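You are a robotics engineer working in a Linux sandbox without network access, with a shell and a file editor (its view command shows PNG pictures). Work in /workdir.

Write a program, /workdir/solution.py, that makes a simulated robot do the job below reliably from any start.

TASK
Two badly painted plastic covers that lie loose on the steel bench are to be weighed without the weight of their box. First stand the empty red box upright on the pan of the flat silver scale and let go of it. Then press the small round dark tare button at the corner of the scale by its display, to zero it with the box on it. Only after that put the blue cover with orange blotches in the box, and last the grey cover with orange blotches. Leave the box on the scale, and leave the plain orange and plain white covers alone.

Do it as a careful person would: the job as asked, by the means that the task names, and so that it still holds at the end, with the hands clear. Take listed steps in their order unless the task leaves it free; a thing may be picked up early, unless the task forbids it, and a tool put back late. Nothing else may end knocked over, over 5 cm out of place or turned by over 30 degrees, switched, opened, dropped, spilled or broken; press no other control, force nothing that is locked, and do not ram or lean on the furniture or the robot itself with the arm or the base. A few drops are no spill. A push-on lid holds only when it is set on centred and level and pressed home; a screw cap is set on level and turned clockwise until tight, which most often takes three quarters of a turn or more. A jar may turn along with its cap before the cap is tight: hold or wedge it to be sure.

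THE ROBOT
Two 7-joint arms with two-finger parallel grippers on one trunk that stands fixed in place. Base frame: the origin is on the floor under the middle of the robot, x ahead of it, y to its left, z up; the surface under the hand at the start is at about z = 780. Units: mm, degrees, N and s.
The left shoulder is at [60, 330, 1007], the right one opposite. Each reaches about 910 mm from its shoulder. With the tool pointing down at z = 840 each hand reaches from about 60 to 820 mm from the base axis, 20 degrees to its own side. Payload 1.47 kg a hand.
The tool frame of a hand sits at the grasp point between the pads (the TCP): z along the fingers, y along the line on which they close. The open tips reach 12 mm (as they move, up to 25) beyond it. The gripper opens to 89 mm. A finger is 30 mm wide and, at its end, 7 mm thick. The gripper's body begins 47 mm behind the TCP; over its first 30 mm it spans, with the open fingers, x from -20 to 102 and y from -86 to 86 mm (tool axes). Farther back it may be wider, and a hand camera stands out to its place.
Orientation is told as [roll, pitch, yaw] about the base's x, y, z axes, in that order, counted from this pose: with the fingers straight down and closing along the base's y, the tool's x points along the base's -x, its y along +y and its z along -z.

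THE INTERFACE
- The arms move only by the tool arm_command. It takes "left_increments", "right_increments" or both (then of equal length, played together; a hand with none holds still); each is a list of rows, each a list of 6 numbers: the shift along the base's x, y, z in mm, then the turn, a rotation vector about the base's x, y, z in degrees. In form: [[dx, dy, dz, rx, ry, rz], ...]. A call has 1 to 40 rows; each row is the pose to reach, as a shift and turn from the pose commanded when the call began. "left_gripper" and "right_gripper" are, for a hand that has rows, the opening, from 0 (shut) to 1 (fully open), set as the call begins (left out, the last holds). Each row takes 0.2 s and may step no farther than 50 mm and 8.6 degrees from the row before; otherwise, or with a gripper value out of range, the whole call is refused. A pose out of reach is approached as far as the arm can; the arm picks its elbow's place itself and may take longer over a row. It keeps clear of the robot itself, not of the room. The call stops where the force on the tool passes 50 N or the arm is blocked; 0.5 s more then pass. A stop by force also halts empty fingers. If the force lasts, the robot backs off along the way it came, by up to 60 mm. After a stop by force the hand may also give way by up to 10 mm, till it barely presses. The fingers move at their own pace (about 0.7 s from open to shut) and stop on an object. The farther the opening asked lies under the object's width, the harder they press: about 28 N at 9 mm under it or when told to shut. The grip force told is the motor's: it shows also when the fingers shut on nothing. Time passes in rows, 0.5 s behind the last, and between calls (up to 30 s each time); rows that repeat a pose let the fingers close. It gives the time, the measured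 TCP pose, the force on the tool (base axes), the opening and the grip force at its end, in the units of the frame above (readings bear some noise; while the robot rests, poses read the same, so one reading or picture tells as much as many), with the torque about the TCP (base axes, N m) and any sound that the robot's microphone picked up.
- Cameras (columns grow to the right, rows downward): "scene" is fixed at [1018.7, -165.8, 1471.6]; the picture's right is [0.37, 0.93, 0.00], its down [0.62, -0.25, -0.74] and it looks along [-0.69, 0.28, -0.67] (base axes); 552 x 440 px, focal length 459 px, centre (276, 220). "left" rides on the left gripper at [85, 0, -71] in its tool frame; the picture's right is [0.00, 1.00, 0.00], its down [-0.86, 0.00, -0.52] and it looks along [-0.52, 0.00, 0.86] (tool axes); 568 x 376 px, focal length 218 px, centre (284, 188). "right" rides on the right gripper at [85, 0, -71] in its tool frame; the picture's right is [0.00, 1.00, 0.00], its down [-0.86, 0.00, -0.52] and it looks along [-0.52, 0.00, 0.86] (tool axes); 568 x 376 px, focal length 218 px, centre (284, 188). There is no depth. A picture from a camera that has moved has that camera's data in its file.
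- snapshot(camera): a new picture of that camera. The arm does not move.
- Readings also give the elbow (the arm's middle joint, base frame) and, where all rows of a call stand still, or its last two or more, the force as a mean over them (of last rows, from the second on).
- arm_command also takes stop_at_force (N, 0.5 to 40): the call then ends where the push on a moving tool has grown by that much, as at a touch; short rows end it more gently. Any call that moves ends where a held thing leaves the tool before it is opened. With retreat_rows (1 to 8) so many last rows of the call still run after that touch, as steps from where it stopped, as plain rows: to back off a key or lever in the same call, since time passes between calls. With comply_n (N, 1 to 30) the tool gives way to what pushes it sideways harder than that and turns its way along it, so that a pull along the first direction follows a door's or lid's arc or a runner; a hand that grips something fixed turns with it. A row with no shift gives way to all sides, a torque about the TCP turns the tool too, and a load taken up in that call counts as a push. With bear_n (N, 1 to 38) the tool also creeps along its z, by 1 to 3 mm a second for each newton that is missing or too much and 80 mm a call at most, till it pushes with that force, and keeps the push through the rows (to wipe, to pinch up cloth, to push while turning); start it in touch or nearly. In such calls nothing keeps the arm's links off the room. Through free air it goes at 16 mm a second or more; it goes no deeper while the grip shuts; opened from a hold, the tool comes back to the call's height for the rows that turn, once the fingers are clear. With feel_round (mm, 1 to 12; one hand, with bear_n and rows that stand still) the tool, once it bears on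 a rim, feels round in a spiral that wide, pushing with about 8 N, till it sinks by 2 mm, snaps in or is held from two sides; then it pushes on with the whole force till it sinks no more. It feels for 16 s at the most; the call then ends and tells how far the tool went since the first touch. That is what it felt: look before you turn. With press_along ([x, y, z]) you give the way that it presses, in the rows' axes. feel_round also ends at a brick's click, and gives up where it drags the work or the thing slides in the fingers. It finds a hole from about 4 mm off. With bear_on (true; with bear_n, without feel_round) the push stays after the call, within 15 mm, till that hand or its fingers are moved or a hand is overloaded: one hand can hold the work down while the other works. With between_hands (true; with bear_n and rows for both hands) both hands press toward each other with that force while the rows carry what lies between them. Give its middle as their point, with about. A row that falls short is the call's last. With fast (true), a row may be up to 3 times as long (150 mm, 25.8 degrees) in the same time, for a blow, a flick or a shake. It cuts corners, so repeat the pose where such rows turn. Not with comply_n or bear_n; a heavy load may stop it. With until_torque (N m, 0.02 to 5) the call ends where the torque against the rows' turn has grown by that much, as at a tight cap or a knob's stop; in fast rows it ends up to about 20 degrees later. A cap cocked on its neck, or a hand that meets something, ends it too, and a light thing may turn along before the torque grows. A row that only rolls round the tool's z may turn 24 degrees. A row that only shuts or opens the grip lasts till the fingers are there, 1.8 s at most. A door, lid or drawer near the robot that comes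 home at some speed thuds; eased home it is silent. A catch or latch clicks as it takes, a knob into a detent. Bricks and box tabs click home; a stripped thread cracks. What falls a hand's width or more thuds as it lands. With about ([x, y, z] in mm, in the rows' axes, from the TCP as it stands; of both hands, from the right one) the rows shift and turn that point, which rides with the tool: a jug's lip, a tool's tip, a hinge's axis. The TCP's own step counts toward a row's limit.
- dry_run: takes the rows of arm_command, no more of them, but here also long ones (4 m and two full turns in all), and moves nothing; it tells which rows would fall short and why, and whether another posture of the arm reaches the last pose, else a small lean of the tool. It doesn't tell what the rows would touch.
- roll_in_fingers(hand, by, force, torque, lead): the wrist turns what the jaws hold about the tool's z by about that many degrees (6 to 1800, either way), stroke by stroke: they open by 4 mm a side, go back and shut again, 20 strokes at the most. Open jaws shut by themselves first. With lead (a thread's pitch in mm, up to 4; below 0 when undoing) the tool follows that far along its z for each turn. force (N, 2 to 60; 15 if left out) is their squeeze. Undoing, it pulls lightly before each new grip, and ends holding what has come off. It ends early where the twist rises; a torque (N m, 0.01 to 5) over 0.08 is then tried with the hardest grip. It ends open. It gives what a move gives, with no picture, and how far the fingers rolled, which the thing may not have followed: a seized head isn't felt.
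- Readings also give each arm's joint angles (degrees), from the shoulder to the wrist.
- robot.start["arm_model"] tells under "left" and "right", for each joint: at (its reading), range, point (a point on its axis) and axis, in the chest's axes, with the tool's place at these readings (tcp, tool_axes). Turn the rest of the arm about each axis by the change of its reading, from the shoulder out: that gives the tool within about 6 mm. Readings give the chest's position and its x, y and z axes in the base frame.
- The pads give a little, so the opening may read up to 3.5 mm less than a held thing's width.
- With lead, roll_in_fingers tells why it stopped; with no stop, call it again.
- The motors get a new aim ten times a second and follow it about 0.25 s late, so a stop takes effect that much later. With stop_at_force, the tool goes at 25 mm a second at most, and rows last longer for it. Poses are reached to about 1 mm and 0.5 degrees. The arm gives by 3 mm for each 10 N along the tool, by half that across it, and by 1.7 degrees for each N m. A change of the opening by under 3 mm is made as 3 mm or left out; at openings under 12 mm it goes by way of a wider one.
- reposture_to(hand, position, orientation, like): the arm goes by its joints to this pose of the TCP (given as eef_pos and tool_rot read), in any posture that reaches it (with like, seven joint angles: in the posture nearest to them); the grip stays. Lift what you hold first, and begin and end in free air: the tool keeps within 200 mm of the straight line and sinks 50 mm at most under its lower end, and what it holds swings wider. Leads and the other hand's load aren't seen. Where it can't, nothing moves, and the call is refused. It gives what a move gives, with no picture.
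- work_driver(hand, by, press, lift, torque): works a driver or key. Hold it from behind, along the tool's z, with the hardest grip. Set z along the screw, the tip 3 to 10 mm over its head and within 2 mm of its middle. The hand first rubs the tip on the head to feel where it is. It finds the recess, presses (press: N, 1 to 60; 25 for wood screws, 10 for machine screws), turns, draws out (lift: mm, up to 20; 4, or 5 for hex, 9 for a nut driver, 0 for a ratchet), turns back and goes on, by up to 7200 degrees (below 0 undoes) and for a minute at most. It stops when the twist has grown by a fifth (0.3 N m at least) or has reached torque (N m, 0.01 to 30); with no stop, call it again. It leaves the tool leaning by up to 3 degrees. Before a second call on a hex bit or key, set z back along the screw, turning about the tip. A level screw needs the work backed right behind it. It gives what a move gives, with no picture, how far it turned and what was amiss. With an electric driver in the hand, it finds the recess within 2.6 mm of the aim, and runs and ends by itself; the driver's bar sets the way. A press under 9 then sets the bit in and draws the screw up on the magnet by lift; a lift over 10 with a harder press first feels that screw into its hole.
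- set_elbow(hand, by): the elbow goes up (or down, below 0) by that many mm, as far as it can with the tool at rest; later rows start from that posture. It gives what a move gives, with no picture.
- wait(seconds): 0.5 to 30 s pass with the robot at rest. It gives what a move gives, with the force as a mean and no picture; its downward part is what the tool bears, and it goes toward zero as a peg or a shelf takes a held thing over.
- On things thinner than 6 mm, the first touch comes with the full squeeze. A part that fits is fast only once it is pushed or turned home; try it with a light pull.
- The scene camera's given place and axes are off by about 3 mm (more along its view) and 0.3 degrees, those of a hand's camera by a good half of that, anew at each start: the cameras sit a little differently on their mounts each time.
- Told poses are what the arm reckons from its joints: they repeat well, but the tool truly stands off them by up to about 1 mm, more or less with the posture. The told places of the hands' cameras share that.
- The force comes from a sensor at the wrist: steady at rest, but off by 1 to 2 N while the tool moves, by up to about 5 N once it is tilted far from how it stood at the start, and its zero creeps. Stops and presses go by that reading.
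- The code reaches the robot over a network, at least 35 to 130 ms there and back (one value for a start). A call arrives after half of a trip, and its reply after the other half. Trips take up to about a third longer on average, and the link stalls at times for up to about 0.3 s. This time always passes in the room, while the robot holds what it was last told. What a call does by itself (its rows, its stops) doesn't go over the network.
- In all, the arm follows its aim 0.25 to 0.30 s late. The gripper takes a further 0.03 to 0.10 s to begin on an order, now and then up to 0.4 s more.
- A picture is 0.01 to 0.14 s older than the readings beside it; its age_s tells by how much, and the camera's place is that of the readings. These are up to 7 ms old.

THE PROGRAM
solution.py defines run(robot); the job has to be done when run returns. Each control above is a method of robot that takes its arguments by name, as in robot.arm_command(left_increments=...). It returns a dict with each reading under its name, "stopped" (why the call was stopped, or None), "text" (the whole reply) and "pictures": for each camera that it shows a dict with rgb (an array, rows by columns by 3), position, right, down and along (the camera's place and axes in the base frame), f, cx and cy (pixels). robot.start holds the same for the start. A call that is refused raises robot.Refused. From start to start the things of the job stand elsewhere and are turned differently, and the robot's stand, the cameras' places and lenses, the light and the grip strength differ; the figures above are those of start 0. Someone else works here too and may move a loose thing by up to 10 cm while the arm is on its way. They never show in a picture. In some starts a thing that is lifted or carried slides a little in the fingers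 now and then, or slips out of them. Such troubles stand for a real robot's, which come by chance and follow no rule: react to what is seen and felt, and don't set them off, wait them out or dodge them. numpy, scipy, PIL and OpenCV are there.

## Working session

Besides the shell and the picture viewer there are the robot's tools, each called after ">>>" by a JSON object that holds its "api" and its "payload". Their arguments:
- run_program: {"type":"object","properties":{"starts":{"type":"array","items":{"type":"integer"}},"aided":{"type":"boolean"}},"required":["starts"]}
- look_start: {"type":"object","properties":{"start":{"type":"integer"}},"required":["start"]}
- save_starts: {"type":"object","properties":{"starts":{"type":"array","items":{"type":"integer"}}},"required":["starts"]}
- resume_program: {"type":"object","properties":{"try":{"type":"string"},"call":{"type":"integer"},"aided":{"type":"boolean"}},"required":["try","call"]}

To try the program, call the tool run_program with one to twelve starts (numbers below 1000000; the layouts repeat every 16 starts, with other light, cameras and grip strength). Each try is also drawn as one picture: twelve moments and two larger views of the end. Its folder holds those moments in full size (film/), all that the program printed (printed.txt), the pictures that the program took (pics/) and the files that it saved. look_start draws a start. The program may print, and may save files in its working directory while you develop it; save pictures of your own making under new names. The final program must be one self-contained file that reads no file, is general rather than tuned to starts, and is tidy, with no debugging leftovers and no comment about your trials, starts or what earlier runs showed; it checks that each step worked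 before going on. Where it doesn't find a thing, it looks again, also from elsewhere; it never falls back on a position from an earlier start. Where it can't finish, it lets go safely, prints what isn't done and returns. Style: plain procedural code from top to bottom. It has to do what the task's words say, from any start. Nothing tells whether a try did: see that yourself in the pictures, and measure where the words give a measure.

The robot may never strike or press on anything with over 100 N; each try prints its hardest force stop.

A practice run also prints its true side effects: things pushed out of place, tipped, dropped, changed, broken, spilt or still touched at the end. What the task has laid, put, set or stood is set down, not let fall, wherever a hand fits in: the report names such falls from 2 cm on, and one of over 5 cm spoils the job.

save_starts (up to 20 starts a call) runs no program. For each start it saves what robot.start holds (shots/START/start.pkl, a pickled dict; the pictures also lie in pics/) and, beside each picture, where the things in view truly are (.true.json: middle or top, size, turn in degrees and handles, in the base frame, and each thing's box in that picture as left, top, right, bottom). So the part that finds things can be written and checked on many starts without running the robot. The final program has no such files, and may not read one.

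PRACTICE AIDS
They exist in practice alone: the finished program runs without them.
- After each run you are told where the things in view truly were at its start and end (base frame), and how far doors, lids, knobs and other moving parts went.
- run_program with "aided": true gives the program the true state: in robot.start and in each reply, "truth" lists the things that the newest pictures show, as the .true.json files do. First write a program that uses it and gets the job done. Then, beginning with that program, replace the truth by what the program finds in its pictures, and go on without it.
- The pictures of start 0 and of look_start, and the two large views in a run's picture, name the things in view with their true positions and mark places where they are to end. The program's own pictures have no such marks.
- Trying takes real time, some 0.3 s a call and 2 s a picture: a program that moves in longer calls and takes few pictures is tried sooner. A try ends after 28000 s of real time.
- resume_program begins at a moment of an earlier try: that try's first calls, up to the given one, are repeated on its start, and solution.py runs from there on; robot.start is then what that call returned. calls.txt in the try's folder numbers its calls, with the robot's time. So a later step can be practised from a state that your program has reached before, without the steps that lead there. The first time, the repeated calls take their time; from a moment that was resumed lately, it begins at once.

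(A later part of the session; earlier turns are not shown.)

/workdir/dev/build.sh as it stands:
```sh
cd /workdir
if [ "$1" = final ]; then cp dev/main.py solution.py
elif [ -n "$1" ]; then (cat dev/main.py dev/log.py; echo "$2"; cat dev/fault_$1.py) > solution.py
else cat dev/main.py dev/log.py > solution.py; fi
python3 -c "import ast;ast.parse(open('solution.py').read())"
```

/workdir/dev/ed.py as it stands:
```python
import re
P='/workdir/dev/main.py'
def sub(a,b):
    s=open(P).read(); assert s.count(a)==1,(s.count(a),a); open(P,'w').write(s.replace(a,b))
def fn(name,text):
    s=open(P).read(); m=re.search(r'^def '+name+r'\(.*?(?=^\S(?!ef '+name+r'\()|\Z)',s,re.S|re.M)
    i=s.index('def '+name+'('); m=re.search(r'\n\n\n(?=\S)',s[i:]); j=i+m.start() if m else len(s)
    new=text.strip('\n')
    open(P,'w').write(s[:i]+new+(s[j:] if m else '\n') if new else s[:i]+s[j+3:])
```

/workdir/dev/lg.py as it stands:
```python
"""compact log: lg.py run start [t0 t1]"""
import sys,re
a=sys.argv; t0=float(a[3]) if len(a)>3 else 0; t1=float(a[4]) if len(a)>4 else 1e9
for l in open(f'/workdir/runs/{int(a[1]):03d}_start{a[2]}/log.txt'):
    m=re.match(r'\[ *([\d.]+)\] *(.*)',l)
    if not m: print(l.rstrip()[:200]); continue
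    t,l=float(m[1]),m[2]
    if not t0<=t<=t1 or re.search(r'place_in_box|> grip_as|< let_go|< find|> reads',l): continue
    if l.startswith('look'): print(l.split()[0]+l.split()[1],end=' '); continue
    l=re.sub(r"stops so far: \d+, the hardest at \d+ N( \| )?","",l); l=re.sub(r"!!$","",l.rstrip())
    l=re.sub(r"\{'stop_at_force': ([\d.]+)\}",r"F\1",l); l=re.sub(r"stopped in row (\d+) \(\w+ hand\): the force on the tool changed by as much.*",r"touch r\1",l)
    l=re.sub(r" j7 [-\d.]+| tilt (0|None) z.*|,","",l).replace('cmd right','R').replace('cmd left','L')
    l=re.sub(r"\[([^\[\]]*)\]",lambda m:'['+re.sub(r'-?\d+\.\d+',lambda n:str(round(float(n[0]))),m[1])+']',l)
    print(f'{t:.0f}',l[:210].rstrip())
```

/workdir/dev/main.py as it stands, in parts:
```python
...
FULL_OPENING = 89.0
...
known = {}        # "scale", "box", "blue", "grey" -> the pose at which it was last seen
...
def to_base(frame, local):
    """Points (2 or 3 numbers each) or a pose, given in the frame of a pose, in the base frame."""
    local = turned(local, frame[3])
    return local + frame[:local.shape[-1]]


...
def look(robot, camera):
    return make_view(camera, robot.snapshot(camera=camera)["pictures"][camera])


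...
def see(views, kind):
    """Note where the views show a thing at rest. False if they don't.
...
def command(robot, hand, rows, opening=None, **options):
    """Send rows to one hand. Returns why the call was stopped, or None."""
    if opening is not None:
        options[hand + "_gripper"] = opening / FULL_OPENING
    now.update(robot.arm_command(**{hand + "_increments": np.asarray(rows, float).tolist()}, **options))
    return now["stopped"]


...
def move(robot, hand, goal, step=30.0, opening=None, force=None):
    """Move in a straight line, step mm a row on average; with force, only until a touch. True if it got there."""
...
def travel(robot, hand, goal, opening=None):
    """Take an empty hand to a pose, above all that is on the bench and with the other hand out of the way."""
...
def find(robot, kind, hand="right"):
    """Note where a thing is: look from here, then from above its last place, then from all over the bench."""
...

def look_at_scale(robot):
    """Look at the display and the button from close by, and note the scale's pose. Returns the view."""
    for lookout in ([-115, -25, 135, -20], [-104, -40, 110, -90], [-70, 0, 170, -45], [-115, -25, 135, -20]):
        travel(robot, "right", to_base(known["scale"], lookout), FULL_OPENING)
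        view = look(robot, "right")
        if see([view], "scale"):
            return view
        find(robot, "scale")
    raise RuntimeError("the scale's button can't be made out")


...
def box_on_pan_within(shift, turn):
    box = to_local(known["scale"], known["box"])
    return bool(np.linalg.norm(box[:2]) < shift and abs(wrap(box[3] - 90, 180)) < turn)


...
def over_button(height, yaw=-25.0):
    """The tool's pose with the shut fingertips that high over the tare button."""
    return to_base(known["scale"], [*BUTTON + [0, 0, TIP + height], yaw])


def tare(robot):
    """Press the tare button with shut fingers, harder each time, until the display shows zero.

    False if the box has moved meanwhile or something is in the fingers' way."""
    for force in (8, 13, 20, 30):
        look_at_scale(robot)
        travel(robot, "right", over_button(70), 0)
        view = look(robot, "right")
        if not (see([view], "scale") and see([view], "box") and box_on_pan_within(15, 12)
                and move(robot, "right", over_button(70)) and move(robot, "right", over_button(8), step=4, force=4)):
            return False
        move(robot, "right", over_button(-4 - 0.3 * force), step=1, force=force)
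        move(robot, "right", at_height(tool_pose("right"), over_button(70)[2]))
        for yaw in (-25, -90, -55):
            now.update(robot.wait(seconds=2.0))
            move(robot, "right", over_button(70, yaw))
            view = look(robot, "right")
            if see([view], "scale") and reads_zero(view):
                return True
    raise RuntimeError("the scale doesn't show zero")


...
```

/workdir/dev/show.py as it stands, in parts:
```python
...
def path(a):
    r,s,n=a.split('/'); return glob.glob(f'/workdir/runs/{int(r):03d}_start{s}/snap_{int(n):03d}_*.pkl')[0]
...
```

```bash
cd /workdir && cat > solution.py <<'E'
import numpy as np
def run(robot):
    def show(r):
        s = robot.snapshot(camera="right")
        print(r["time_s"], r["right_eef_pos"], r["right_tool_rot"], r["right_wrist_force"], [t["now"] for t in s.get("truth", []) if "tare" in t["name"]], "click" in r["text"], r["stopped"])
    show(robot.arm_command(right_increments=[[0,0,-1.0*i,0,0,0] for i in range(1,15)], stop_at_force=4))
    show(robot.arm_command(right_increments=[[0,0,0,0,0,0]]*5, bear_n=9))
    show(robot.arm_command(right_increments=[[0,0,15.0,0,0,0],[0,0,30.0,0,0,0]]))
E
```

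```text
(no output)
```

>>> {"api": "resume_program", "payload": {"try": "020_start48", "call": 27, "aided": true}}

```text
start 48: the program ran to its end; ended at 52 s after 6 calls; force stops 0; side effects: none; picture: runs/023_start48/film.png
truly, at the start (base frame, mm): red reject box middle [510.0, 104.0, 807.0], turned 180.0 degrees; parts scale pan top [578.0, -90.0, 798.0], turned -90.0 degrees; parts scale tare button middle [474.0, -145.0, 799.0], slid to -0.0 (shut 0.0, open 2.0); scrapped cover middle [351.0, 271.0, 795.0], turned 87.0 degrees; scrapped cover middle [243.0, 245.0, 795.0], turned 149.0 degrees; loose bench cover middle [485.0, 330.0, 795.0], turned -10.0 degrees; loose bench cover middle [555.0, 380.0, 795.0], turned -85.0 degrees; loose bench cover middle [480.0, 450.0, 795.0], turned -65.0 degrees; unpainted cover middle [655.0, 180.0, 799.0], turned -92.0 degrees; loose bench cover middle [565.0, 490.0, 795.0], turned -104.0 degrees; unpainted cover middle [657.0, 100.0, 799.0], turned -92.0 degrees; yellow blanks box middle [685.0, 140.0, 807.0], turned -90.0 degrees; parts scale middle [560.0, -90.0, 789.0], turned -90.0 degrees; unpainted cover middle [711.0, 180.0, 799.0], turned -87.0 degrees; loose bench cover middle [485.0, 570.0, 795.0], turned -96.0 degrees
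truly, at the end (base frame, mm): red reject box middle [579.0, -86.0, 825.0], turned -89.0 degrees; parts scale pan top [578.0, -90.0, 798.0], turned -90.0 degrees; parts scale tare button middle [474.0, -145.0, 799.0], slid to -0.0 (shut 0.0, open 2.0); scrapped cover middle [351.0, 271.0, 795.0], turned 87.0 degrees; scrapped cover middle [243.0, 245.0, 795.0], turned 149.0 degrees; parts scale middle [560.0, -90.0, 789.0], turned -90.0 degrees; tray ticket middle [500.0, -300.0, 780.0], turned -86.0 degrees; rubber stamp middle [620.0, -260.0, 819.0], turned -90.0 degrees; ink pad middle [675.0, -368.0, 788.0], turned -90.0 degrees; marker pen middle [520.0, -430.0, 789.0], turned -20.0 degrees; main switch middle [755.0, -49.0, 829.0], turned to 90.0 degrees (shut 0.0, open 90.0); unpainted cover middle [657.0, 100.0, 799.0], turned -92.0 degrees; unpainted cover middle [713.0, 100.0, 799.0], turned -93.0 degrees; yellow blanks box middle [685.0, 140.0, 807.0], turned -90.0 degrees; unpainted cover middle [655.0, 180.0, 799.0], turned -92.0 degrees; loose bench cover middle [485.0, 570.0, 795.0], turned -96.0 degrees
truly, parts that move: parts scale tare button slides from 0 (shut) to 2 (open) mm: -0 at the start, -0 to 2 on the way, -0 at the end; main switch turns from 0 (shut) to 90 (open) degrees: 90 at the start, 90 to 90 on the way, 90 at the end
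49.8 [477.8, -147.0, 824.8] [-0.1, 0.1, -24.9] [-0.9, -0.3, 2.7] [0.5] True stopped in row 13 (right hand): the force on the tool changed by as much as was asked; the commanded pose now lies on the row's line, as far along as the tool got
51.4 [477.7, -146.7, 822.9] [-0.1, 0.1, -24.9] [-3.7, -1.5, 9.1] [2.0] False None
52.4 [476.9, -147.0, 848.5] [-0.1, 0.1, -24.9] [0.5, 0.2, 0.4] [-0.0] False None
```

```bash
cd /workdir && python3 - <<'E'
import sys,re; sys.path.insert(0,'dev')
from ed import *
sub('''        move(robot, "right", over_button(-4 - 0.3 * force), step=1, force=force)
''','''        move(robot, "right", over_button(-6), step=1, force=4)
        command(robot, "right", np.zeros((5, 6)), bear_n=force)
''')
sub('for force in (8, 13, 20, 30):','for force in (9, 14, 20, 30):')
E
python3 dev/lg.py 20 24 34 66 | cut -c1-150 | grep -v "cmd" ; echo; python3 dev/lg.py 20 108 30 64 | cut -c1-150 | grep -v cmd; echo;  python3 dev/lg.py 20 105 77 108 | cut -c1-170
```

```text
34 R 18 [519 -141 846 -89] w 3.0 gf 24.9 Fz 0.2 F2.5 !!touch r17
35 R 4 [519 -141 846 -89] w 3.0 gf 25.6 Fz -0.1 F4.0 !!touch r3
35 < lower True
37 R 4 [519 -141 846 -89] w 25.9 gf 0.1 Fz 0.1
38 R 4 [519 -141 916 -89] w 25.9 gf 0.1 Fz -0.5
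38 > check_box
42 R 14 [561 -144 963 -15] w 88.4 gf 0.0 Fz 0.0
look5 42 see box [581 -138 798 91] err 3.4 0.0
42 see scale [578 -137 798 0] err 3.2 0.5
42 < check_box []
42 > tare
43 R 4 [463 -163 933 -19] w 88.4 gf 0.1 Fz 0.0
look6 43 see scale [578 -137 798 0] err 3.0 0.0
45 R 2 [475 -192 896 -25] w 0.0 gf 22.5 Fz 0.1
look7 45 see scale [578 -137 798 0] err 3.0 0.0
45 see box [552 -131 798 90] err 4.4 0.5
45 < tare False
45 > check_box
47 R 4 [534 -138 963 -13] w 88.8 gf 0.0 Fz 0.0
look8 47 see box [551 -133 798 90] err 2.6 0.5
47 see scale [577 -138 798 0] err 2.3 0.0
47 < check_box []
47 > pick_up right box []
50 R 14 [490 -134 913 -89] w 40.3 gf 0.1 Fz 0.1
look9 50 see box [553 -133 798 90] err 3.6 0.0
52 R 1 [493 -133 901 -90] w 40.3 gf 0.1 Fz 0.1
55 R 14 [492 -133 846 -90] w 40.3 gf 0.1 Fz 0.2 F4
look10 55 see box [553 -133 798 90] err 3.5 0.0
57 R 4 [492 -133 846 -90] w 3.0 gf 24.6 Fz 0.0
57 < pick_up [[0 61 48 180] 'arr(398 3)']
58 R 2 [492 -133 880 -90] w 3.0 gf 25.6 Fz -1.2
59 R 2 [517 -138 880 -90] w 3.0 gf 25.4 Fz -1.4
look11 59 see scale [580 -137 798 1] err 3.2 1.0
59 > box_grip_as_seen view [0 61 48 180]
59 < box_grip_as_seen [-1 61 48 180]
60 R 1 [519 -139 880 -89] w 3.0 gf 25.1 Fz -1.0
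60 > lower right 837.5
64 R 18 [519 -139 846 -89] w 3.0 gf 24.7 Fz 0.1 F2.5 !!touch r17
66 R 4 [519 -139 846 -89] w 3.0 gf 25.2 Fz 0.6 F4.0 !!touch r3
66 < lower True

31 R 4 [566 -140 851 -89] w 26.0 gf 0.1 Fz 0.1
32 R 4 [565 -140 922 -89] w 26.0 gf 0.0 Fz 0.1
32 > check_box
36 R 14 [607 -146 962 -16] w 88.8 gf 0.0 Fz 0.0
look5 36 see box [627 -140 798 91] err 0.9 0.0
36 see scale [626 -141 798 0] err 2.0 0.0
36 < check_box []
36 > tare
37 R 4 [510 -166 933 -20] w 88.8 gf 0.1 Fz 0.1
look6 37 see scale [628 -140 798 0] err 0.4 0.0
39 R 2 [524 -196 896 -25] w 0.0 gf 22.5 Fz 0.1
look7 39 see scale NOT SEEN
39 < tare False
39 > check_box
40 R 4 [609 -146 962 -16] w 88.8 gf 0.0 Fz 0.2
look8 40 see box [593 -142 798 91] err 2.7 0.0
40 see scale NOT SEEN
40 < check_box []
40 > pick_up right box []
44 R 14 [532 -142 913 -89] w 40.3 gf 0.0 Fz 0.1
look9 44 see box [596 -141 798 92] err 1.4 0.5
45 R 1 [536 -143 902 -88] w 40.3 gf 0.0 Fz 0.3
48 R 14 [535 -141 846 -88] w 40.3 gf 0.1 Fz 0.3 F4
look10 48 see box [594 -140 798 91] err 2.2 0.0
51 R 4 [535 -141 846 -88] w 2.7 gf 25.0 Fz 0.2
51 < pick_up [[0 61 48 180] 'arr(430 3)']
52 R 2 [536 -142 882 -88] w 2.7 gf 25.4 Fz -0.8
53 R 2 [566 -140 880 -90] w 2.7 gf 25.0 Fz -0.5
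look11 53 see scale [626 -141 798 0] err 2.5 0.0
53 > box_grip_as_seen view [0 61 48 180]
53 < box_grip_as_seen [0 61 48 180]
54 R 1 [565 -140 881 -90] w 2.7 gf 25.3 Fz -0.8
54 > lower right 837.7
58 R 18 [565 -141 848 -90] w 2.7 gf 25.4 Fz 2.1 F2.5 !!touch r16
59 R 5 [565 -140 848 -90] w 2.7 gf 25.4 Fz 0.3 F4.0 !!touch r3
59 < lower True
60 R 4 [565 -140 848 -90] w 26.0 gf 0.0 Fz 0.3
62 R 4 [565 -141 919 -90] w 26.0 gf 0.0 Fz 0.3
62 > check_box

77 L 3 [418 280 858 128] w 20.4 gf 0.0 Fz 0.0  !!stopped in row 3 (left hand): the held thing left the tool; the commanded pose is now the measured one
77 > put_down_here left blue
80 L 6 [418 280 966 128] w 20.4 gf 0.0 Fz -0.2
82 L 4 [418 280 965 128] w 88.7 gf 0.0 Fz -0.2
82 > find blue left
look13 look14 82 see blue [360 232 780 98] err 3.6 0.0 tilt 112 z [776 811]
82 < put_down_here None
82 < set_aside None
82 > pick_up right blue []
86 L 11 [260 520 1100 180] w 88.7 gf 0.0 Fz -0.1
91 R 22 [359 232 894 8] w 88.7 gf 0.1 Fz 0.0
look15 91 see blue [351 234 780 98] err 8.0 0.0 tilt 112 z [776 811]
92 R 1 [346 233 884 8] w 88.7 gf 0.0 Fz 0.2
96 R 21 [346 233 804 8] w 88.7 gf 0.0 Fz -0.1 F4
look16 96 see blue [338 233 780 49] err 21.0 -49.0 tilt 112 z [776 811]
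96 < pick_up None
96 > find blue
98 R 5 [345 233 895 8] w 88.7 gf 0.0 Fz -0.2
look17 look18 98 see blue [349 235 780 98] err 9.8 0.0 tilt 112 z [776 811]
98 > pick_up right blue [[345 233 804 8]]
105 R 30 [349 235 895 -155] w 88.7 gf 0.1 Fz -0.2
106 R 4 [350 235 895 -172] w 88.7 gf 0.2 Fz -0.3
look19 106 see blue [359 237 780 99] err 0.9 1.0 tilt 112 z [776 811]
108 R 1 [359 237 883 -171] w 88.7 gf 0.0 Fz 0.0
```

```bash
cd /workdir && python3 - <<'E'
import sys,re; sys.path.insert(0,'dev')
from ed import *
sub('''        look_at_scale(robot)
        travel(robot, "right", over_button(70), 0)
        view = look(robot, "right")
        if not (see([view], "scale") and see([view], "box") and box_on_pan_within(15, 12)
                and move(robot, "right", over_button(70)) and move(robot, "right", over_button(8), step=4, force=4)):
            return False
''','''        travel(robot, "right", over_button(70), 0)
        view = look(robot, "right")
        if not (see([view], "box") and box_on_pan_within(15, 12)):
            return False
        if not see([view], "scale"):
            look_at_scale(robot)
        if not (travel(robot, "right", over_button(70), 0) and move(robot, "right", over_button(8), step=4, force=4)):
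            return False
''')
fn('look_at_scale','''def look_at_scale(robot):
    """Look at the display and the button from close by, and note the scale's pose."""
    for lookout in ([-115, -25, 135, -20], [-104, -40, 110, -90], [-70, 0, 170, -45], [-115, -25, 135, -20]):
        travel(robot, "right", to_base(known["scale"], lookout), FULL_OPENING)
        if see([look(robot, "right")], "scale"):
            return
        find(robot, "scale")
    raise RuntimeError("the scale's button can't be made out")
''')
E
sed -n '/^def over_button/,/^def place_in_box/p' dev/main.py; sh dev/build.sh
```

```text
def over_button(height, yaw=-25.0):
    """The tool's pose with the shut fingertips that high over the tare button."""
    return to_base(known["scale"], [*BUTTON + [0, 0, TIP + height], yaw])


def tare(robot):
    """Press the tare button with shut fingers, harder each time, until the display shows zero.

    False if the box has moved meanwhile or something is in the fingers' way."""
    for force in (9, 14, 20, 30):
        travel(robot, "right", over_button(70), 0)
        view = look(robot, "right")
        if not (see([view], "box") and box_on_pan_within(15, 12)):
            return False
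        if not see([view], "scale"):
            look_at_scale(robot)
        if not (travel(robot, "right", over_button(70), 0) and move(robot, "right", over_button(8), step=4, force=4)):
            return False
        move(robot, "right", over_button(-6), step=1, force=4)
        command(robot, "right", np.zeros((5, 6)), bear_n=force)
        move(robot, "right", at_height(tool_pose("right"), over_button(70)[2]))
        for yaw in (-25, -90, -55):
            now.update(robot.wait(seconds=2.0))
            move(robot, "right", over_button(70, yaw))
            view = look(robot, "right")
            if see([view], "scale") and reads_zero(view):
                return True
    raise RuntimeError("the scale doesn't show zero")


def place_in_box(colour, grip, opening, blocked):
```

>>> {"api": "run_program", "payload": {"starts": [112,113,114,115,116,117,118,119,120,121,122,123], "aided": true}}

```text
start 112: the program ran to its end; ended at 178 s after 90 calls; force stops 0; side effects: none; picture: runs/024_start112/film.png
truly, at the start (base frame, mm): red reject box middle [510.0, 104.0, 807.0], turned 180.0 degrees; parts scale pan top [578.0, -90.0, 798.0], turned -90.0 degrees; parts scale tare button middle [474.0, -145.0, 799.0], slid to -0.0 (shut 0.0, open 2.0); scrapped cover middle [351.0, 271.0, 795.0], turned 87.0 degrees; scrapped cover middle [243.0, 245.0, 795.0], turned 149.0 degrees; loose bench cover middle [485.0, 330.0, 795.0], turned -10.0 degrees; loose bench cover middle [480.0, 450.0, 795.0], turned -65.0 degrees; loose bench cover middle [555.0, 380.0, 795.0], turned -85.0 degrees; parts scale middle [560.0, -90.0, 789.0], turned -90.0 degrees; unpainted cover middle [655.0, 180.0, 799.0], turned -92.0 degrees; loose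 bench cover middle [565.0, 490.0, 795.0], turned -104.0 degrees; loose bench cover middle [485.0, 570.0, 795.0], turned -96.0 degrees; unpainted cover middle [657.0, 100.0, 799.0], turned -92.0 degrees; zero button middle [760.0, -169.0, 952.0], slid to -0.0 (shut 0.0, open 5.0); yellow blanks box middle [685.0, 140.0, 807.0], turned -90.0 degrees; unpainted cover middle [711.0, 180.0, 799.0], turned -87.0 degrees
truly, at the end (base frame, mm): red reject box middle [579.0, -88.0, 825.0], turned -89.0 degrees; parts scale pan top [578.0, -90.0, 798.0], turned -90.0 degrees; parts scale tare button middle [474.0, -145.0, 799.0], slid to -0.0 (shut 0.0, open 2.0); scrapped cover middle [543.0, -85.0, 814.0], turned -88.0 degrees; scrapped cover middle [595.0, -55.0, 817.0], turned -40.0 degrees; marker pen middle [520.0, -430.0, 789.0], turned -20.0 degrees; tray ticket middle [500.0, -300.0, 780.0], turned -86.0 degrees; masking tape middle [520.0, -560.0, 792.0], turned -90.0 degrees; loose bench cover middle [485.0, 570.0, 795.0], turned -96.0 degrees; loose bench cover middle [480.0, 450.0, 795.0], turned -65.0 degrees; rubber stamp middle [620.0, -260.0, 819.0], turned -90.0 degrees; loose bench cover middle [485.0, 330.0, 795.0], turned -10.0 degrees; loose bench cover middle [565.0, 490.0, 795.0], turned -104.0 degrees; loose bench cover middle [560.0, 600.0, 795.0], turned -82.0 degrees; ink pad middle [675.0, -368.0, 788.0], turned -90.0 degrees; loose bench cover middle [555.0, 380.0, 795.0], turned -85.0 degrees
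truly, parts that move: parts scale tare button slides from 0 (shut) to 2 (open) mm: -0 at the start, -0 to 2 on the way, -0 at the end; zero button slides from 0 (shut) to 5 (open) mm: -0 at the start, -0 to -0 on the way, -0 at the end; start button slides from 0 (shut) to 5 (open) mm: -0 at the start, -0 to -0 on the way, -0 at the end; stop button slides from 0 (shut) to 5 (open) mm: -0 at the start, -0 to -0 on the way, -0 at the end; speed dial turns from -90 (shut) to 90 (open) degrees: 0 at the start, 0 to 0 on the way, 0 at the end; emergency stop slides from 0 (shut) to 8 (open) mm: 0 at the start, 0 to 0 on the way, 0 at the end; main switch turns from 0 (shut) to 90 (open) degrees: 90 at the start, 90 to 90 on the way, 90 at the end
Done: the box stands on the tared scale with both covers in it.

start 113: the program ran to its end; ended at 137 s after 74 calls; force stops 0; side effects: none; picture: runs/024_start113/film.png
truly, at the start (base frame, mm): red reject box middle [558.0, 53.0, 807.0], turned 178.0 degrees; parts scale pan top [628.0, -140.0, 798.0], turned -90.0 degrees; parts scale tare button middle [524.0, -195.0, 799.0], slid to -0.0 (shut 0.0, open 2.0); scrapped cover middle [477.0, 222.0, 795.0], turned 169.0 degrees; scrapped cover middle [292.0, 24.0, 795.0], turned 84.0 degrees; loose bench cover middle [535.0, 280.0, 795.0], turned -10.0 degrees; parts scale middle [610.0, -140.0, 789.0], turned -90.0 degrees; tray ticket middle [550.0, -350.0, 780.0], turned -86.0 degrees; loose bench cover middle [605.0, 330.0, 795.0], turned -85.0 degrees; loose bench cover middle [530.0, 400.0, 795.0], turned -65.0 degrees; unpainted cover middle [705.0, 130.0, 799.0], turned -92.0 degrees; unpainted cover middle [707.0, 50.0, 799.0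], turned -92.0 degrees
truly, at the end (base frame, mm): red reject box middle [625.0, -139.0, 825.0], turned -90.0 degrees; parts scale pan top [628.0, -140.0, 798.0], turned -90.0 degrees; parts scale tare button middle [524.0, -195.0, 799.0], slid to -0.0 (shut 0.0, open 2.0); scrapped cover middle [617.0, -174.0, 817.0], turned 142.0 degrees; scrapped cover middle [631.0, -114.0, 817.0], turned 140.0 degrees; tray ticket middle [550.0, -350.0, 780.0], turned -86.0 degrees; marker pen middle [570.0, -480.0, 789.0], turned -20.0 degrees; loose bench cover middle [535.0, 520.0, 795.0], turned -96.0 degrees; loose bench cover middle [530.0, 400.0, 795.0], turned -65.0 degrees; masking tape middle [570.0, -610.0, 792.0], turned -90.0 degrees; rubber stamp middle [670.0, -310.0, 819.0], turned -90.0 degrees
truly, parts that move: parts scale tare button slides from 0 (shut) to 2 (open) mm: -0 at the start, -0 to 2 on the way, -0 at the end; stop button slides from 0 (shut) to 5 (open) mm: -0 at the start, -0 to -0 on the way, -0 at the end; zero button slides from 0 (shut) to 5 (open) mm: -0 at the start, -0 to -0 on the way, -0 at the end; speed dial turns from -90 (shut) to 90 (open) degrees: 0 at the start, 0 to 0 on the way, 0 at the end; start button slides from 0 (shut) to 5 (open) mm: -0 at the start, -0 to -0 on the way, -0 at the end; emergency stop slides from 0 (shut) to 8 (open) mm: 0 at the start, 0 to 0 on the way, 0 at the end; main switch turns from 0 (shut) to 90 (open) degrees: 90 at the start, 90 to 90 on the way, 90 at the end
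Done: the box stands on the tared scale with both covers in it.

start 114: the program ran to its end; ended at 180 s after 93 calls; force stops 0; side effects: none; picture: runs/024_start114/film.png
truly, at the start (base frame, mm): red reject box middle [529.0, 114.0, 807.0], turned 32.0 degrees; parts scale pan top [678.0, -90.0, 798.0], turned -90.0 degrees; parts scale tare button middle [574.0, -145.0, 799.0], slid to -0.0 (shut 0.0, open 2.0); scrapped cover middle [666.0, 147.0, 795.0], turned 90.0 degrees; scrapped cover middle [356.0, 30.0, 795.0], turned 37.0 degrees; loose bench cover middle [585.0, 330.0, 795.0], turned -10.0 degrees; loose bench cover middle [655.0, 380.0, 795.0], turned -85.0 degrees; loose bench cover middle [580.0, 450.0, 795.0], turned -65.0 degrees; tray ticket middle [600.0, -300.0, 780.0], turned -86.0 degrees; parts scale middle [660.0, -90.0, 789.0], turned -90.0 degrees; unpainted cover middle [755.0, 180.0, 799.0], turned -92.0 degrees; unpainted cover middle [757.0, 100.0, 799.0], turned -92.0 degrees; yellow blanks box middle [785.0, 140.0, 807.0], turned -90.0 degrees
truly, at the end (base frame, mm): red reject box middle [678.0, -90.0, 825.0], turned 90.0 degrees; parts scale pan top [678.0, -90.0, 798.0], turned -90.0 degrees; parts scale tare button middle [574.0, -145.0, 799.0], slid to -0.0 (shut 0.0, open 2.0); scrapped cover middle [695.0, -58.0, 817.0], turned 139.0 degrees; scrapped cover middle [674.0, -115.0, 817.0], turned 142.0 degrees; marker pen middle [620.0, -430.0, 789.0], turned -20.0 degrees; tray ticket middle [600.0, -300.0, 780.0], turned -86.0 degrees; masking tape middle [620.0, -560.0, 792.0], turned -90.0 degrees; loose bench cover middle [580.0, 450.0, 795.0], turned -65.0 degrees
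truly, parts that move: parts scale tare button slides from 0 (shut) to 2 (open) mm: -0 at the start, -0 to 2 on the way, -0 at the end; stop button slides from 0 (shut) to 5 (open) mm: -0 at the start, -0 to -0 on the way, -0 at the end; zero button slides from 0 (shut) to 5 (open) mm: -0 at the start, -0 to -0 on the way, -0 at the end; start button slides from 0 (shut) to 5 (open) mm: -0 at the start, -0 to -0 on the way, -0 at the end; speed dial turns from -90 (shut) to 90 (open) degrees: 0 at the start, 0 to 0 on the way, 0 at the end; emergency stop slides from 0 (shut) to 8 (open) mm: 0 at the start, 0 to 0 on the way, 0 at the end; main switch turns from 0 (shut) to 90 (open) degrees: 90 at the start, 90 to 90 on the way, 90 at the end
Done: the box stands on the tared scale with both covers in it.

start 115: the program ran to its end; ended at 137 s after 74 calls; force stops 0; side effects: none; picture: runs/024_start115/film.png
truly, at the start (base frame, mm): red reject box middle [532.0, 52.0, 807.0], turned -157.0 degrees; parts scale pan top [628.0, -140.0, 798.0], turned -90.0 degrees; parts scale tare button middle [524.0, -195.0, 799.0], slid to -0.0 (shut 0.0, open 2.0); scrapped cover middle [492.0, 206.0, 795.0], turned -66.0 degrees; scrapped cover middle [301.0, 152.0, 795.0], turned -115.0 degrees; loose bench cover middle [535.0, 280.0, 795.0], turned -10.0 degrees; parts scale middle [610.0, -140.0, 789.0], turned -90.0 degrees; tray ticket middle [550.0, -350.0, 780.0], turned -86.0 degrees; loose bench cover middle [605.0, 330.0, 795.0], turned -85.0 degrees; loose bench cover middle [530.0, 400.0, 795.0], turned -65.0 degrees; unpainted cover middle [705.0, 130.0, 799.0], turned -92.0 degrees
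truly, at the end (base frame, mm): red reject box middle [629.0, -138.0, 825.0], turned -90.0 degrees; parts scale pan top [628.0, -140.0, 798.0], turned -90.0 degrees; parts scale tare button middle [524.0, -195.0, 799.0], slid to -0.0 (shut 0.0, open 2.0); scrapped cover middle [620.0, -173.0, 817.0], turned -37.0 degrees; scrapped cover middle [639.0, -115.0, 817.0], turned -39.0 degrees; tray ticket middle [550.0, -350.0, 780.0], turned -86.0 degrees; marker pen middle [570.0, -480.0, 789.0], turned -20.0 degrees; loose bench cover middle [535.0, 520.0, 795.0], turned -96.0 degrees; masking tape middle [570.0, -610.0, 792.0], turned -90.0 degrees; loose bench cover middle [530.0, 400.0, 795.0], turned -65.0 degrees; rubber stamp middle [670.0, -310.0, 819.0], turned -90.0 degrees
truly, parts that move: parts scale tare button slides from 0 (shut) to 2 (open) mm: -0 at the start, -0 to 2 on the way, -0 at the end; stop button slides from 0 (shut) to 5 (open) mm: -0 at the start, -0 to -0 on the way, -0 at the end; zero button slides from 0 (shut) to 5 (open) mm: -0 at the start, -0 to -0 on the way, -0 at the end; start button slides from 0 (shut) to 5 (open) mm: -0 at the start, -0 to -0 on the way, -0 at the end; speed dial turns from -90 (shut) to 90 (open) degrees: 0 at the start, 0 to 0 on the way, 0 at the end; emergency stop slides from 0 (shut) to 8 (open) mm: 0 at the start, 0 to 0 on the way, 0 at the end; main switch turns from 0 (shut) to 90 (open) degrees: 90 at the start, 90 to 90 on the way, 90 at the end
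Done: the box stands on the tared scale with both covers in it.

start 116: the program ran to its end; ended at 213 s after 119 calls; force stops 0; side effects: none; picture: runs/024_start116/film.png
truly, at the start (base frame, mm): red reject box middle [612.0, 3.0, 807.0], turned 92.0 degrees; parts scale pan top [678.0, -190.0, 798.0], turned -90.0 degrees; parts scale tare button middle [574.0, -245.0, 799.0], slid to -0.0 (shut 0.0, open 2.0); scrapped cover middle [547.0, 135.0, 795.0], turned 145.0 degrees; scrapped cover middle [305.0, 50.0, 795.0], turned -133.0 degrees; parts scale middle [660.0, -190.0, 789.0], turned -90.0 degrees; tray ticket middle [600.0, -400.0, 780.0], turned -86.0 degrees; loose bench cover middle [585.0, 230.0, 795.0], turned -10.0 degrees; rubber stamp middle [720.0, -360.0, 819.0], turned -90.0 degrees; loose bench cover middle [580.0, 350.0, 795.0], turned -65.0 degrees; loose bench cover middle [655.0, 280.0, 795.0], turned -85.0 degrees
truly, at the end (base frame, mm): red reject box middle [678.0, -191.0, 825.0], turned 90.0 degrees; parts scale pan top [678.0, -190.0, 798.0], turned -90.0 degrees; parts scale tare button middle [574.0, -245.0, 799.0], slid to -0.0 (shut 0.0, open 2.0); scrapped cover middle [667.0, -223.0, 817.0], turned 142.0 degrees; scrapped cover middle [680.0, -175.0, 814.0], turned -51.0 degrees; tray ticket middle [600.0, -400.0, 780.0], turned -86.0 degrees; marker pen middle [620.0, -530.0, 789.0], turned -20.0 degrees; loose bench cover middle [585.0, 470.0, 795.0], turned -96.0 degrees
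truly, parts that move: parts scale tare button slides from 0 (shut) to 2 (open) mm: -0 at the start, -0 to 2 on the way, -0 at the end; stop button slides from 0 (shut) to 5 (open) mm: -0 at the start, -0 to -0 on the way, -0 at the end; zero button slides from 0 (shut) to 5 (open) mm: -0 at the start, -0 to -0 on the way, -0 at the end; start button slides from 0 (shut) to 5 (open) mm: -0 at the start, -0 to -0 on the way, -0 at the end; speed dial turns from -90 (shut) to 90 (open) degrees: 0 at the start, 0 to 0 on the way, 0 at the end; emergency stop slides from 0 (shut) to 8 (open) mm: 0 at the start, 0 to 0 on the way, 0 at the end; main switch turns from 0 (shut) to 90 (open) degrees: 90 at the start, 90 to 90 on the way, 90 at the end
Done: the box stands on the tared scale with both covers in it.

start 117: the program ran to its end; ended at 136 s after 74 calls; force stops 0; side effects: none; picture: runs/024_start117/film.png
truly, at the start (base frame, mm): red reject box middle [573.0, 128.0, 807.0], turned 85.0 degrees; parts scale pan top [628.0, -140.0, 798.0], turned -90.0 degrees; parts scale tare button middle [524.0, -195.0, 799.0], slid to -0.0 (shut 0.0, open 2.0); scrapped cover middle [355.0, 286.0, 795.0], turned 11.0 degrees; scrapped cover middle [281.0, 109.0, 795.0], turned -50.0 degrees; loose bench cover middle [535.0, 280.0, 795.0], turned -10.0 degrees; loose bench cover middle [530.0, 400.0, 795.0], turned -65.0 degrees; loose bench cover middle [605.0, 330.0, 795.0], turned -85.0 degrees; loose bench cover middle [615.0, 440.0, 795.0], turned -104.0 degrees; loose bench cover middle [535.0, 520.0, 795.0], turned -96.0 degrees; parts scale middle [610.0, -140.0, 789.0], turned -90.0 degrees; unpainted cover middle [705.0,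 130.0, 799.0], turned -92.0 degrees
truly, at the end (base frame, mm): red reject box middle [628.0, -140.0, 825.0], turned 91.0 degrees; parts scale pan top [628.0, -140.0, 798.0], turned -90.0 degrees; parts scale tare button middle [524.0, -195.0, 799.0], slid to -0.0 (shut 0.0, open 2.0); scrapped cover middle [643.0, -110.0, 817.0], turned -40.0 degrees; scrapped cover middle [626.0, -166.0, 817.0], turned -30.0 degrees; tray ticket middle [550.0, -350.0, 780.0], turned -86.0 degrees; marker pen middle [570.0, -480.0, 789.0], turned -20.0 degrees; loose bench cover middle [535.0, 520.0, 795.0], turned -96.0 degrees; masking tape middle [570.0, -610.0, 792.0], turned -90.0 degrees; loose bench cover middle [530.0, 400.0, 795.0], turned -65.0 degrees; rubber stamp middle [670.0, -310.0, 819.0], turned -90.0 degrees
truly, parts that move: parts scale tare button slides from 0 (shut) to 2 (open) mm: -0 at the start, -0 to 2 on the way, -0 at the end; stop button slides from 0 (shut) to 5 (open) mm: -0 at the start, -0 to -0 on the way, -0 at the end; zero button slides from 0 (shut) to 5 (open) mm: -0 at the start, -0 to -0 on the way, -0 at the end; speed dial turns from -90 (shut) to 90 (open) degrees: 0 at the start, 0 to 0 on the way, 0 at the end; start button slides from 0 (shut) to 5 (open) mm: -0 at the start, -0 to -0 on the way, -0 at the end; emergency stop slides from 0 (shut) to 8 (open) mm: 0 at the start, 0 to 0 on the way, 0 at the end; main switch turns from 0 (shut) to 90 (open) degrees: 90 at the start, 90 to 90 on the way, 90 at the end
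Done: the box stands on the tared scale with both covers in it.

start 118: the program ran to its end; ended at 249 s after 132 calls; force stops 0; side effects: none; picture: runs/024_start118/film.png
truly, at the start (base frame, mm): red reject box middle [643.0, 66.0, 807.0], turned 91.0 degrees; parts scale pan top [678.0, -140.0, 798.0], turned -90.0 degrees; parts scale tare button middle [574.0, -195.0, 799.0], slid to -0.0 (shut 0.0, open 2.0); scrapped cover middle [483.0, 279.0, 795.0], turned 36.0 degrees; scrapped cover middle [361.0, 228.0, 795.0], turned 165.0 degrees; loose bench cover middle [585.0, 280.0, 795.0], turned -10.0 degrees; loose bench cover middle [580.0, 400.0, 795.0], turned -65.0 degrees
truly, at the end (base frame, mm): red reject box middle [679.0, -140.0, 825.0], turned 90.0 degrees; parts scale pan top [678.0, -140.0, 798.0], turned -90.0 degrees; parts scale tare button middle [574.0, -195.0, 799.0], slid to -0.0 (shut 0.0, open 2.0); scrapped cover middle [703.0, -144.0, 817.0], turned 80.0 degrees; scrapped cover middle [663.0, -104.0, 817.0], turned 42.0 degrees; tray ticket middle [600.0, -350.0, 780.0], turned -86.0 degrees; marker pen middle [620.0, -480.0, 789.0], turned -20.0 degrees
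truly, parts that move: parts scale tare button slides from 0 (shut) to 2 (open) mm: -0 at the start, -0 to 2 on the way, -0 at the end; stop button slides from 0 (shut) to 5 (open) mm: -0 at the start, -0 to -0 on the way, -0 at the end; zero button slides from 0 (shut) to 5 (open) mm: -0 at the start, -0 to -0 on the way, -0 at the end; speed dial turns from -90 (shut) to 90 (open) degrees: 0 at the start, 0 to 0 on the way, 0 at the end; start button slides from 0 (shut) to 5 (open) mm: -0 at the start, -0 to -0 on the way, -0 at the end; emergency stop slides from 0 (shut) to 8 (open) mm: 0 at the start, 0 to 0 on the way, 0 at the end; main switch turns from 0 (shut) to 90 (open) degrees: 90 at the start, 90 to 90 on the way, 90 at the end
Done: the box stands on the tared scale with both covers in it.

start 119: the program ran to its end; ended at 138 s after 74 calls; force stops 0; side effects: none; picture: runs/024_start119/film.png
truly, at the start (base frame, mm): red reject box middle [596.0, 26.0, 807.0], turned -122.0 degrees; parts scale pan top [678.0, -190.0, 798.0], turned -90.0 degrees; parts scale tare button middle [574.0, -245.0, 799.0], slid to -0.0 (shut 0.0, open 2.0); scrapped cover middle [419.0, 237.0, 795.0], turned -111.0 degrees; scrapped cover middle [322.0, 164.0, 795.0], turned 132.0 degrees; loose bench cover middle [585.0, 230.0, 795.0], turned -10.0 degrees
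truly, at the end (base frame, mm): red reject box middle [675.0, -192.0, 825.0], turned -90.0 degrees; parts scale pan top [678.0, -190.0, 798.0], turned -90.0 degrees; parts scale tare button middle [574.0, -245.0, 799.0], slid to -0.0 (shut 0.0, open 2.0); scrapped cover middle [687.0, -163.0, 817.0], turned -39.0 degrees; scrapped cover middle [670.0, -219.0, 817.0], turned 144.0 degrees; tray ticket middle [600.0, -400.0, 780.0], turned -86.0 degrees; marker pen middle [620.0, -530.0, 789.0], turned -20.0 degrees; loose bench cover middle [585.0, 470.0, 795.0], turned -96.0 degrees
truly, parts that move: parts scale tare button slides from 0 (shut) to 2 (open) mm: -0 at the start, -0 to 2 on the way, -0 at the end; stop button slides from 0 (shut) to 5 (open) mm: -0 at the start, -0 to -0 on the way, -0 at the end; zero button slides from 0 (shut) to 5 (open) mm: -0 at the start, -0 to -0 on the way, -0 at the end; speed dial turns from -90 (shut) to 90 (open) degrees: 0 at the start, 0 to 0 on the way, 0 at the end; start button slides from 0 (shut) to 5 (open) mm: -0 at the start, -0 to -0 on the way, -0 at the end; emergency stop slides from 0 (shut) to 8 (open) mm: 0 at the start, 0 to 0 on the way, 0 at the end; main switch turns from 0 (shut) to 90 (open) degrees: 90 at the start, 90 to 90 on the way, 90 at the end
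Done: the box stands on the tared scale with both covers in it.

start 120: the program ran to its end; ended at 156 s after 85 calls; force stops 0; side effects: none; picture: runs/024_start120/film.png
truly, at the start (base frame, mm): red reject box middle [409.0, 43.0, 807.0], turned 176.0 degrees; parts scale pan top [578.0, -140.0, 798.0], turned -90.0 degrees; parts scale tare button middle [474.0, -195.0, 799.0], slid to -0.0 (shut 0.0, open 2.0); scrapped cover middle [456.0, 218.0, 795.0], turned -161.0 degrees; scrapped cover middle [251.0, 175.0, 795.0], turned 154.0 degrees; loose bench cover middle [485.0, 280.0, 795.0], turned -10.0 degrees; loose bench cover middle [555.0, 330.0, 795.0], turned -85.0 degrees; loose bench cover middle [480.0, 400.0, 795.0], turned -65.0 degrees; unpainted cover middle [655.0, 130.0, 799.0], turned -92.0 degrees; parts scale middle [560.0, -140.0, 789.0], turned -90.0 degrees; unpainted cover middle [657.0, 50.0, 799.0], turned -92.0 degrees; yellow blanks box middle [685.0, 90.0, 807.0], turned -90.0 degrees; unpainted cover middle [711.0, 130.0, 799.0], turned -87.0 degrees; loose bench cover middle [565.0, 440.0, 795.0], turned -104.0 degrees; tray ticket middle [500.0, -350.0, 780.0], turned -86.0 degrees; unpainted cover middle [713.0, 50.0, 799.0], turned -93.0 degrees
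truly, at the end (base frame, mm): red reject box middle [579.0, -136.0, 825.0], turned -89.0 degrees; parts scale pan top [578.0, -140.0, 798.0], turned -90.0 degrees; parts scale tare button middle [474.0, -195.0, 799.0], slid to -0.0 (shut 0.0, open 2.0); scrapped cover middle [569.0, -171.0, 817.0], turned -36.0 degrees; scrapped cover middle [587.0, -112.0, 817.0], turned 142.0 degrees; tray ticket middle [500.0, -350.0, 780.0], turned -86.0 degrees; marker pen middle [520.0, -480.0, 789.0], turned -20.0 degrees; loose bench cover middle [485.0, 520.0, 795.0], turned -96.0 degrees; loose bench cover middle [480.0, 400.0, 795.0], turned -65.0 degrees; masking tape middle [520.0, -610.0, 792.0], turned -90.0 degrees; rubber stamp middle [620.0, -310.0, 819.0], turned -90.0 degrees; loose bench cover middle [560.0, 550.0, 795.0], turned -82.0 degrees; ink pad middle [675.0, -418.0, 788.0], turned -90.0 degrees; loose bench cover middle [565.0, 440.0, 795.0], turned -104.0 degrees; parts scale middle [560.0, -140.0, 789.0], turned -90.0 degrees; loose bench cover middle [485.0, 280.0, 795.0], turned -10.0 degrees
truly, parts that move: parts scale tare button slides from 0 (shut) to 2 (open) mm: -0 at the start, -0 to 2 on the way, -0 at the end; zero button slides from 0 (shut) to 5 (open) mm: -0 at the start, -0 to -0 on the way, -0 at the end; start button slides from 0 (shut) to 5 (open) mm: -0 at the start, -0 to -0 on the way, -0 at the end; stop button slides from 0 (shut) to 5 (open) mm: -0 at the start, -0 to -0 on the way, -0 at the end; speed dial turns from -90 (shut) to 90 (open) degrees: 0 at the start, 0 to 0 on the way, 0 at the end; emergency stop slides from 0 (shut) to 8 (open) mm: 0 at the start, 0 to 0 on the way, 0 at the end; main switch turns from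 0 (shut) to 90 (open) degrees: 90 at the start, 90 to 90 on the way, 90 at the end
Done: the box stands on the tared scale with both covers in it.

start 121: the program ran to its end; ended at 206 s after 113 calls; force stops 0; side effects: none; picture: runs/024_start121/film.png
truly, at the start (base frame, mm): red reject box middle [435.0, 124.0, 807.0], turned 26.0 degrees; parts scale pan top [628.0, -90.0, 798.0], turned -90.0 degrees; parts scale tare button middle [524.0, -145.0, 799.0], slid to -0.0 (shut 0.0, open 2.0); scrapped cover middle [417.0, 286.0, 795.0], turned -52.0 degrees; scrapped cover middle [292.0, 263.0, 795.0], turned 154.0 degrees; parts scale middle [610.0, -90.0, 789.0], turned -90.0 degrees; zero button middle [810.0, -169.0, 952.0], slid to -0.0 (shut 0.0, open 5.0); start button middle [810.0, -54.0, 891.0], slid to -0.0 (shut 0.0, open 5.0); stop button middle [810.0, -111.0, 891.0], slid to -0.0 (shut 0.0, open 5.0); rubber stamp middle [670.0, -260.0, 819.0], turned -90.0 degrees; unpainted cover middle [707.0, 100.0, 799.0], turned -92.0 degrees; speed dial middle [805.0, -179.0, 873.0], turned to 0.0 degrees (shut -90.0, open 90.0); tray ticket middle [550.0, -300.0, 780.0], turned -86.0 degrees; main switch middle [805.0, -49.0, 829.0], turned to 90.0 degrees (shut 0.0, open 90.0); emergency stop middle [789.0, -209.0, 828.0], slid to 0.0 (shut 0.0, open 8.0); loose bench cover middle [535.0, 330.0, 795.0], turned -10.0 degrees
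truly, at the end (base frame, mm): red reject box middle [628.0, -88.0, 825.0], turned 91.0 degrees; parts scale tare button middle [524.0, -145.0, 799.0], slid to -0.0 (shut 0.0, open 2.0); scrapped cover middle [643.0, -56.0, 817.0], turned -38.0 degrees; scrapped cover middle [628.0, -115.0, 817.0], turned 150.0 degrees; marker pen middle [570.0, -430.0, 789.0], turned -20.0 degrees; tray ticket middle [550.0, -300.0, 780.0], turned -86.0 degrees; masking tape middle [570.0, -560.0, 792.0], turned -90.0 degrees; loose bench cover middle [530.0, 450.0, 795.0], turned -65.0 degrees; loose bench cover middle [535.0, 570.0, 795.0], turned -96.0 degrees; loose bench cover middle [535.0, 330.0, 795.0], turned -10.0 degrees
truly, parts that move: parts scale tare button slides from 0 (shut) to 2 (open) mm: -0 at the start, -0 to 2 on the way, -0 at the end; zero button slides from 0 (shut) to 5 (open) mm: -0 at the start, -0 to -0 on the way, -0 at the end; start button slides from 0 (shut) to 5 (open) mm: -0 at the start, -0 to -0 on the way, -0 at the end; stop button slides from 0 (shut) to 5 (open) mm: -0 at the start, -0 to -0 on the way, -0 at the end; speed dial turns from -90 (shut) to 90 (open) degrees: 0 at the start, 0 to 0 on the way, 0 at the end; main switch turns from 0 (shut) to 90 (open) degrees: 90 at the start, 90 to 90 on the way, 90 at the end; emergency stop slides from 0 (shut) to 8 (open) mm: 0 at the start, 0 to 0 on the way, 0 at the end
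Done: the box stands on the tared scale with both covers in it.

start 122: the program ran to its end; ended at 135 s after 74 calls; force stops 0; side effects: none; picture: runs/024_start122/film.png
truly, at the start (base frame, mm): red reject box middle [434.0, 43.0, 807.0], turned 24.0 degrees; parts scale pan top [578.0, -190.0, 798.0], turned -90.0 degrees; parts scale tare button middle [474.0, -245.0, 799.0], slid to -0.0 (shut 0.0, open 2.0); scrapped cover middle [394.0, 190.0, 795.0], turned -173.0 degrees; scrapped cover middle [274.0, 111.0, 795.0], turned -32.0 degrees; loose bench cover middle [485.0, 230.0, 795.0], turned -10.0 degrees; loose bench cover middle [555.0, 280.0, 795.0], turned -85.0 degrees; loose bench cover middle [480.0, 350.0, 795.0], turned -65.0 degrees; loose bench cover middle [565.0, 390.0, 795.0], turned -104.0 degrees; unpainted cover middle [655.0, 80.0, 799.0], turned -92.0 degrees; loose bench cover middle [485.0, 470.0, 795.0], turned -96.0 degrees; unpainted cover middle [657.0, 0.0, 799.0], turned -92.0 degrees; yellow blanks box middle [685.0, 40.0, 807.0], turned -90.0 degrees; unpainted cover middle [711.0, 80.0, 799.0], turned -87.0 degrees; parts scale middle [560.0, -190.0, 789.0], turned -90.0 degrees; loose bench cover middle [560.0, 500.0, 795.0], turned -82.0 degrees
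truly, at the end (base frame, mm): red reject box middle [578.0, -190.0, 825.0], turned 90.0 degrees; parts scale pan top [578.0, -190.0, 798.0], turned -90.0 degrees; parts scale tare button middle [474.0, -245.0, 799.0], slid to -0.0 (shut 0.0, open 2.0); scrapped cover middle [569.0, -224.0, 817.0], turned 143.0 degrees; scrapped cover middle [584.0, -166.0, 817.0], turned -38.0 degrees; tray ticket middle [500.0, -400.0, 780.0], turned -86.0 degrees; marker pen middle [520.0, -530.0, 789.0], turned -20.0 degrees; loose bench cover middle [485.0, 470.0, 795.0], turned -96.0 degrees; rubber stamp middle [620.0, -360.0, 819.0], turned -90.0 degrees; loose bench cover middle [480.0, 350.0, 795.0], turned -65.0 degrees; parts scale middle [560.0, -190.0, 789.0], turned -90.0 degrees; masking tape middle [520.0, -660.0, 792.0], turned -90.0 degrees; loose bench cover middle [560.0, 500.0, 795.0], turned -82.0 degrees; ink pad middle [675.0, -468.0, 788.0], turned -90.0 degrees; loose bench cover middle [565.0, 390.0, 795.0], turned -104.0 degrees
truly, parts that move: parts scale tare button slides from 0 (shut) to 2 (open) mm: -0 at the start, -0 to 2 on the way, -0 at the end; stop button slides from 0 (shut) to 5 (open) mm: -0 at the start, -0 to -0 on the way, -0 at the end; zero button slides from 0 (shut) to 5 (open) mm: -0 at the start, -0 to -0 on the way, -0 at the end; start button slides from 0 (shut) to 5 (open) mm: -0 at the start, -0 to -0 on the way, -0 at the end; speed dial turns from -90 (shut) to 90 (open) degrees: 0 at the start, 0 to 0 on the way, 0 at the end; emergency stop slides from 0 (shut) to 8 (open) mm: 0 at the start, 0 to 0 on the way, 0 at the end; main switch turns from 0 (shut) to 90 (open) degrees: 90 at the start, 90 to 90 on the way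, 90 at the end
Done: the box stands on the tared scale with both covers in it.

start 123: the program ran to its end; ended at 183 s after 99 calls; force stops 0; side effects: none; picture: runs/024_start123/film.png
truly, at the start (base frame, mm): red reject box middle [489.0, 119.0, 807.0], turned 169.0 degrees; parts scale pan top [578.0, -140.0, 798.0], turned -90.0 degrees; parts scale tare button middle [474.0, -195.0, 799.0], slid to -0.0 (shut 0.0, open 2.0); scrapped cover middle [418.0, 250.0, 795.0], turned -95.0 degrees; scrapped cover middle [248.0, 151.0, 795.0], turned 135.0 degrees; parts scale middle [560.0, -140.0, 789.0], turned -90.0 degrees; loose bench cover middle [485.0, 280.0, 795.0], turned -10.0 degrees; tray ticket middle [500.0, -350.0, 780.0], turned -86.0 degrees; loose bench cover middle [555.0, 330.0, 795.0], turned -85.0 degrees; zero button middle [759.0, -219.0, 952.0], slid to -0.0 (shut 0.0, open 5.0); loose bench cover middle [480.0, 400.0, 795.0], turned -65.0 degrees; rubber stamp middle [620.0, -310.0, 819.0], turned -90.0 degrees
truly, at the end (base frame, mm): red reject box middle [580.0, -136.0, 825.0], turned 91.0 degrees; parts scale pan top [578.0, -140.0, 798.0], turned -90.0 degrees; parts scale tare button middle [474.0, -195.0, 799.0], slid to -0.0 (shut 0.0, open 2.0); scrapped cover middle [611.0, -139.0, 814.0], turned 83.0 degrees; scrapped cover middle [564.0, -105.0, 817.0], turned 28.0 degrees; tray ticket middle [500.0, -350.0, 780.0], turned -86.0 degrees; marker pen middle [520.0, -480.0, 789.0], turned -20.0 degrees; loose bench cover middle [485.0, 520.0, 795.0], turned -96.0 degrees; loose bench cover middle [480.0, 400.0, 795.0], turned -65.0 degrees; masking tape middle [520.0, -610.0, 792.0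], turned -90.0 degrees; rubber stamp middle [620.0, -310.0, 819.0], turned -90.0 degrees; loose bench cover middle [560.0, 550.0, 795.0], turned -82.0 degrees; ink pad middle [675.0, -418.0, 788.0], turned -90.0 degrees; loose bench cover middle [565.0, 440.0, 795.0], turned -104.0 degrees; parts scale middle [560.0, -140.0, 789.0], turned -90.0 degrees; loose bench cover middle [485.0, 280.0, 795.0], turned -10.0 degrees
truly, parts that move: parts scale tare button slides from 0 (shut) to 2 (open) mm: -0 at the start, -0 to 2 on the way, -0 at the end; zero button slides from 0 (shut) to 5 (open) mm: -0 at the start, -0 to -0 on the way, -0 at the end; stop button slides from 0 (shut) to 5 (open) mm: -0 at the start, -0 to -0 on the way, -0 at the end; speed dial turns from -90 (shut) to 90 (open) degrees: 0 at the start, 0 to 0 on the way, 0 at the end; start button slides from 0 (shut) to 5 (open) mm: -0 at the start, -0 to -0 on the way, -0 at the end; emergency stop slides from 0 (shut) to 8 (open) mm: 0 at the start, 0 to 0 on the way, 0 at the end; main switch turns from 0 (shut) to 90 (open) degrees: 90 at the start, 90 to 90 on the way, 90 at the end
Done: the box stands on the tared scale with both covers in it.
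```

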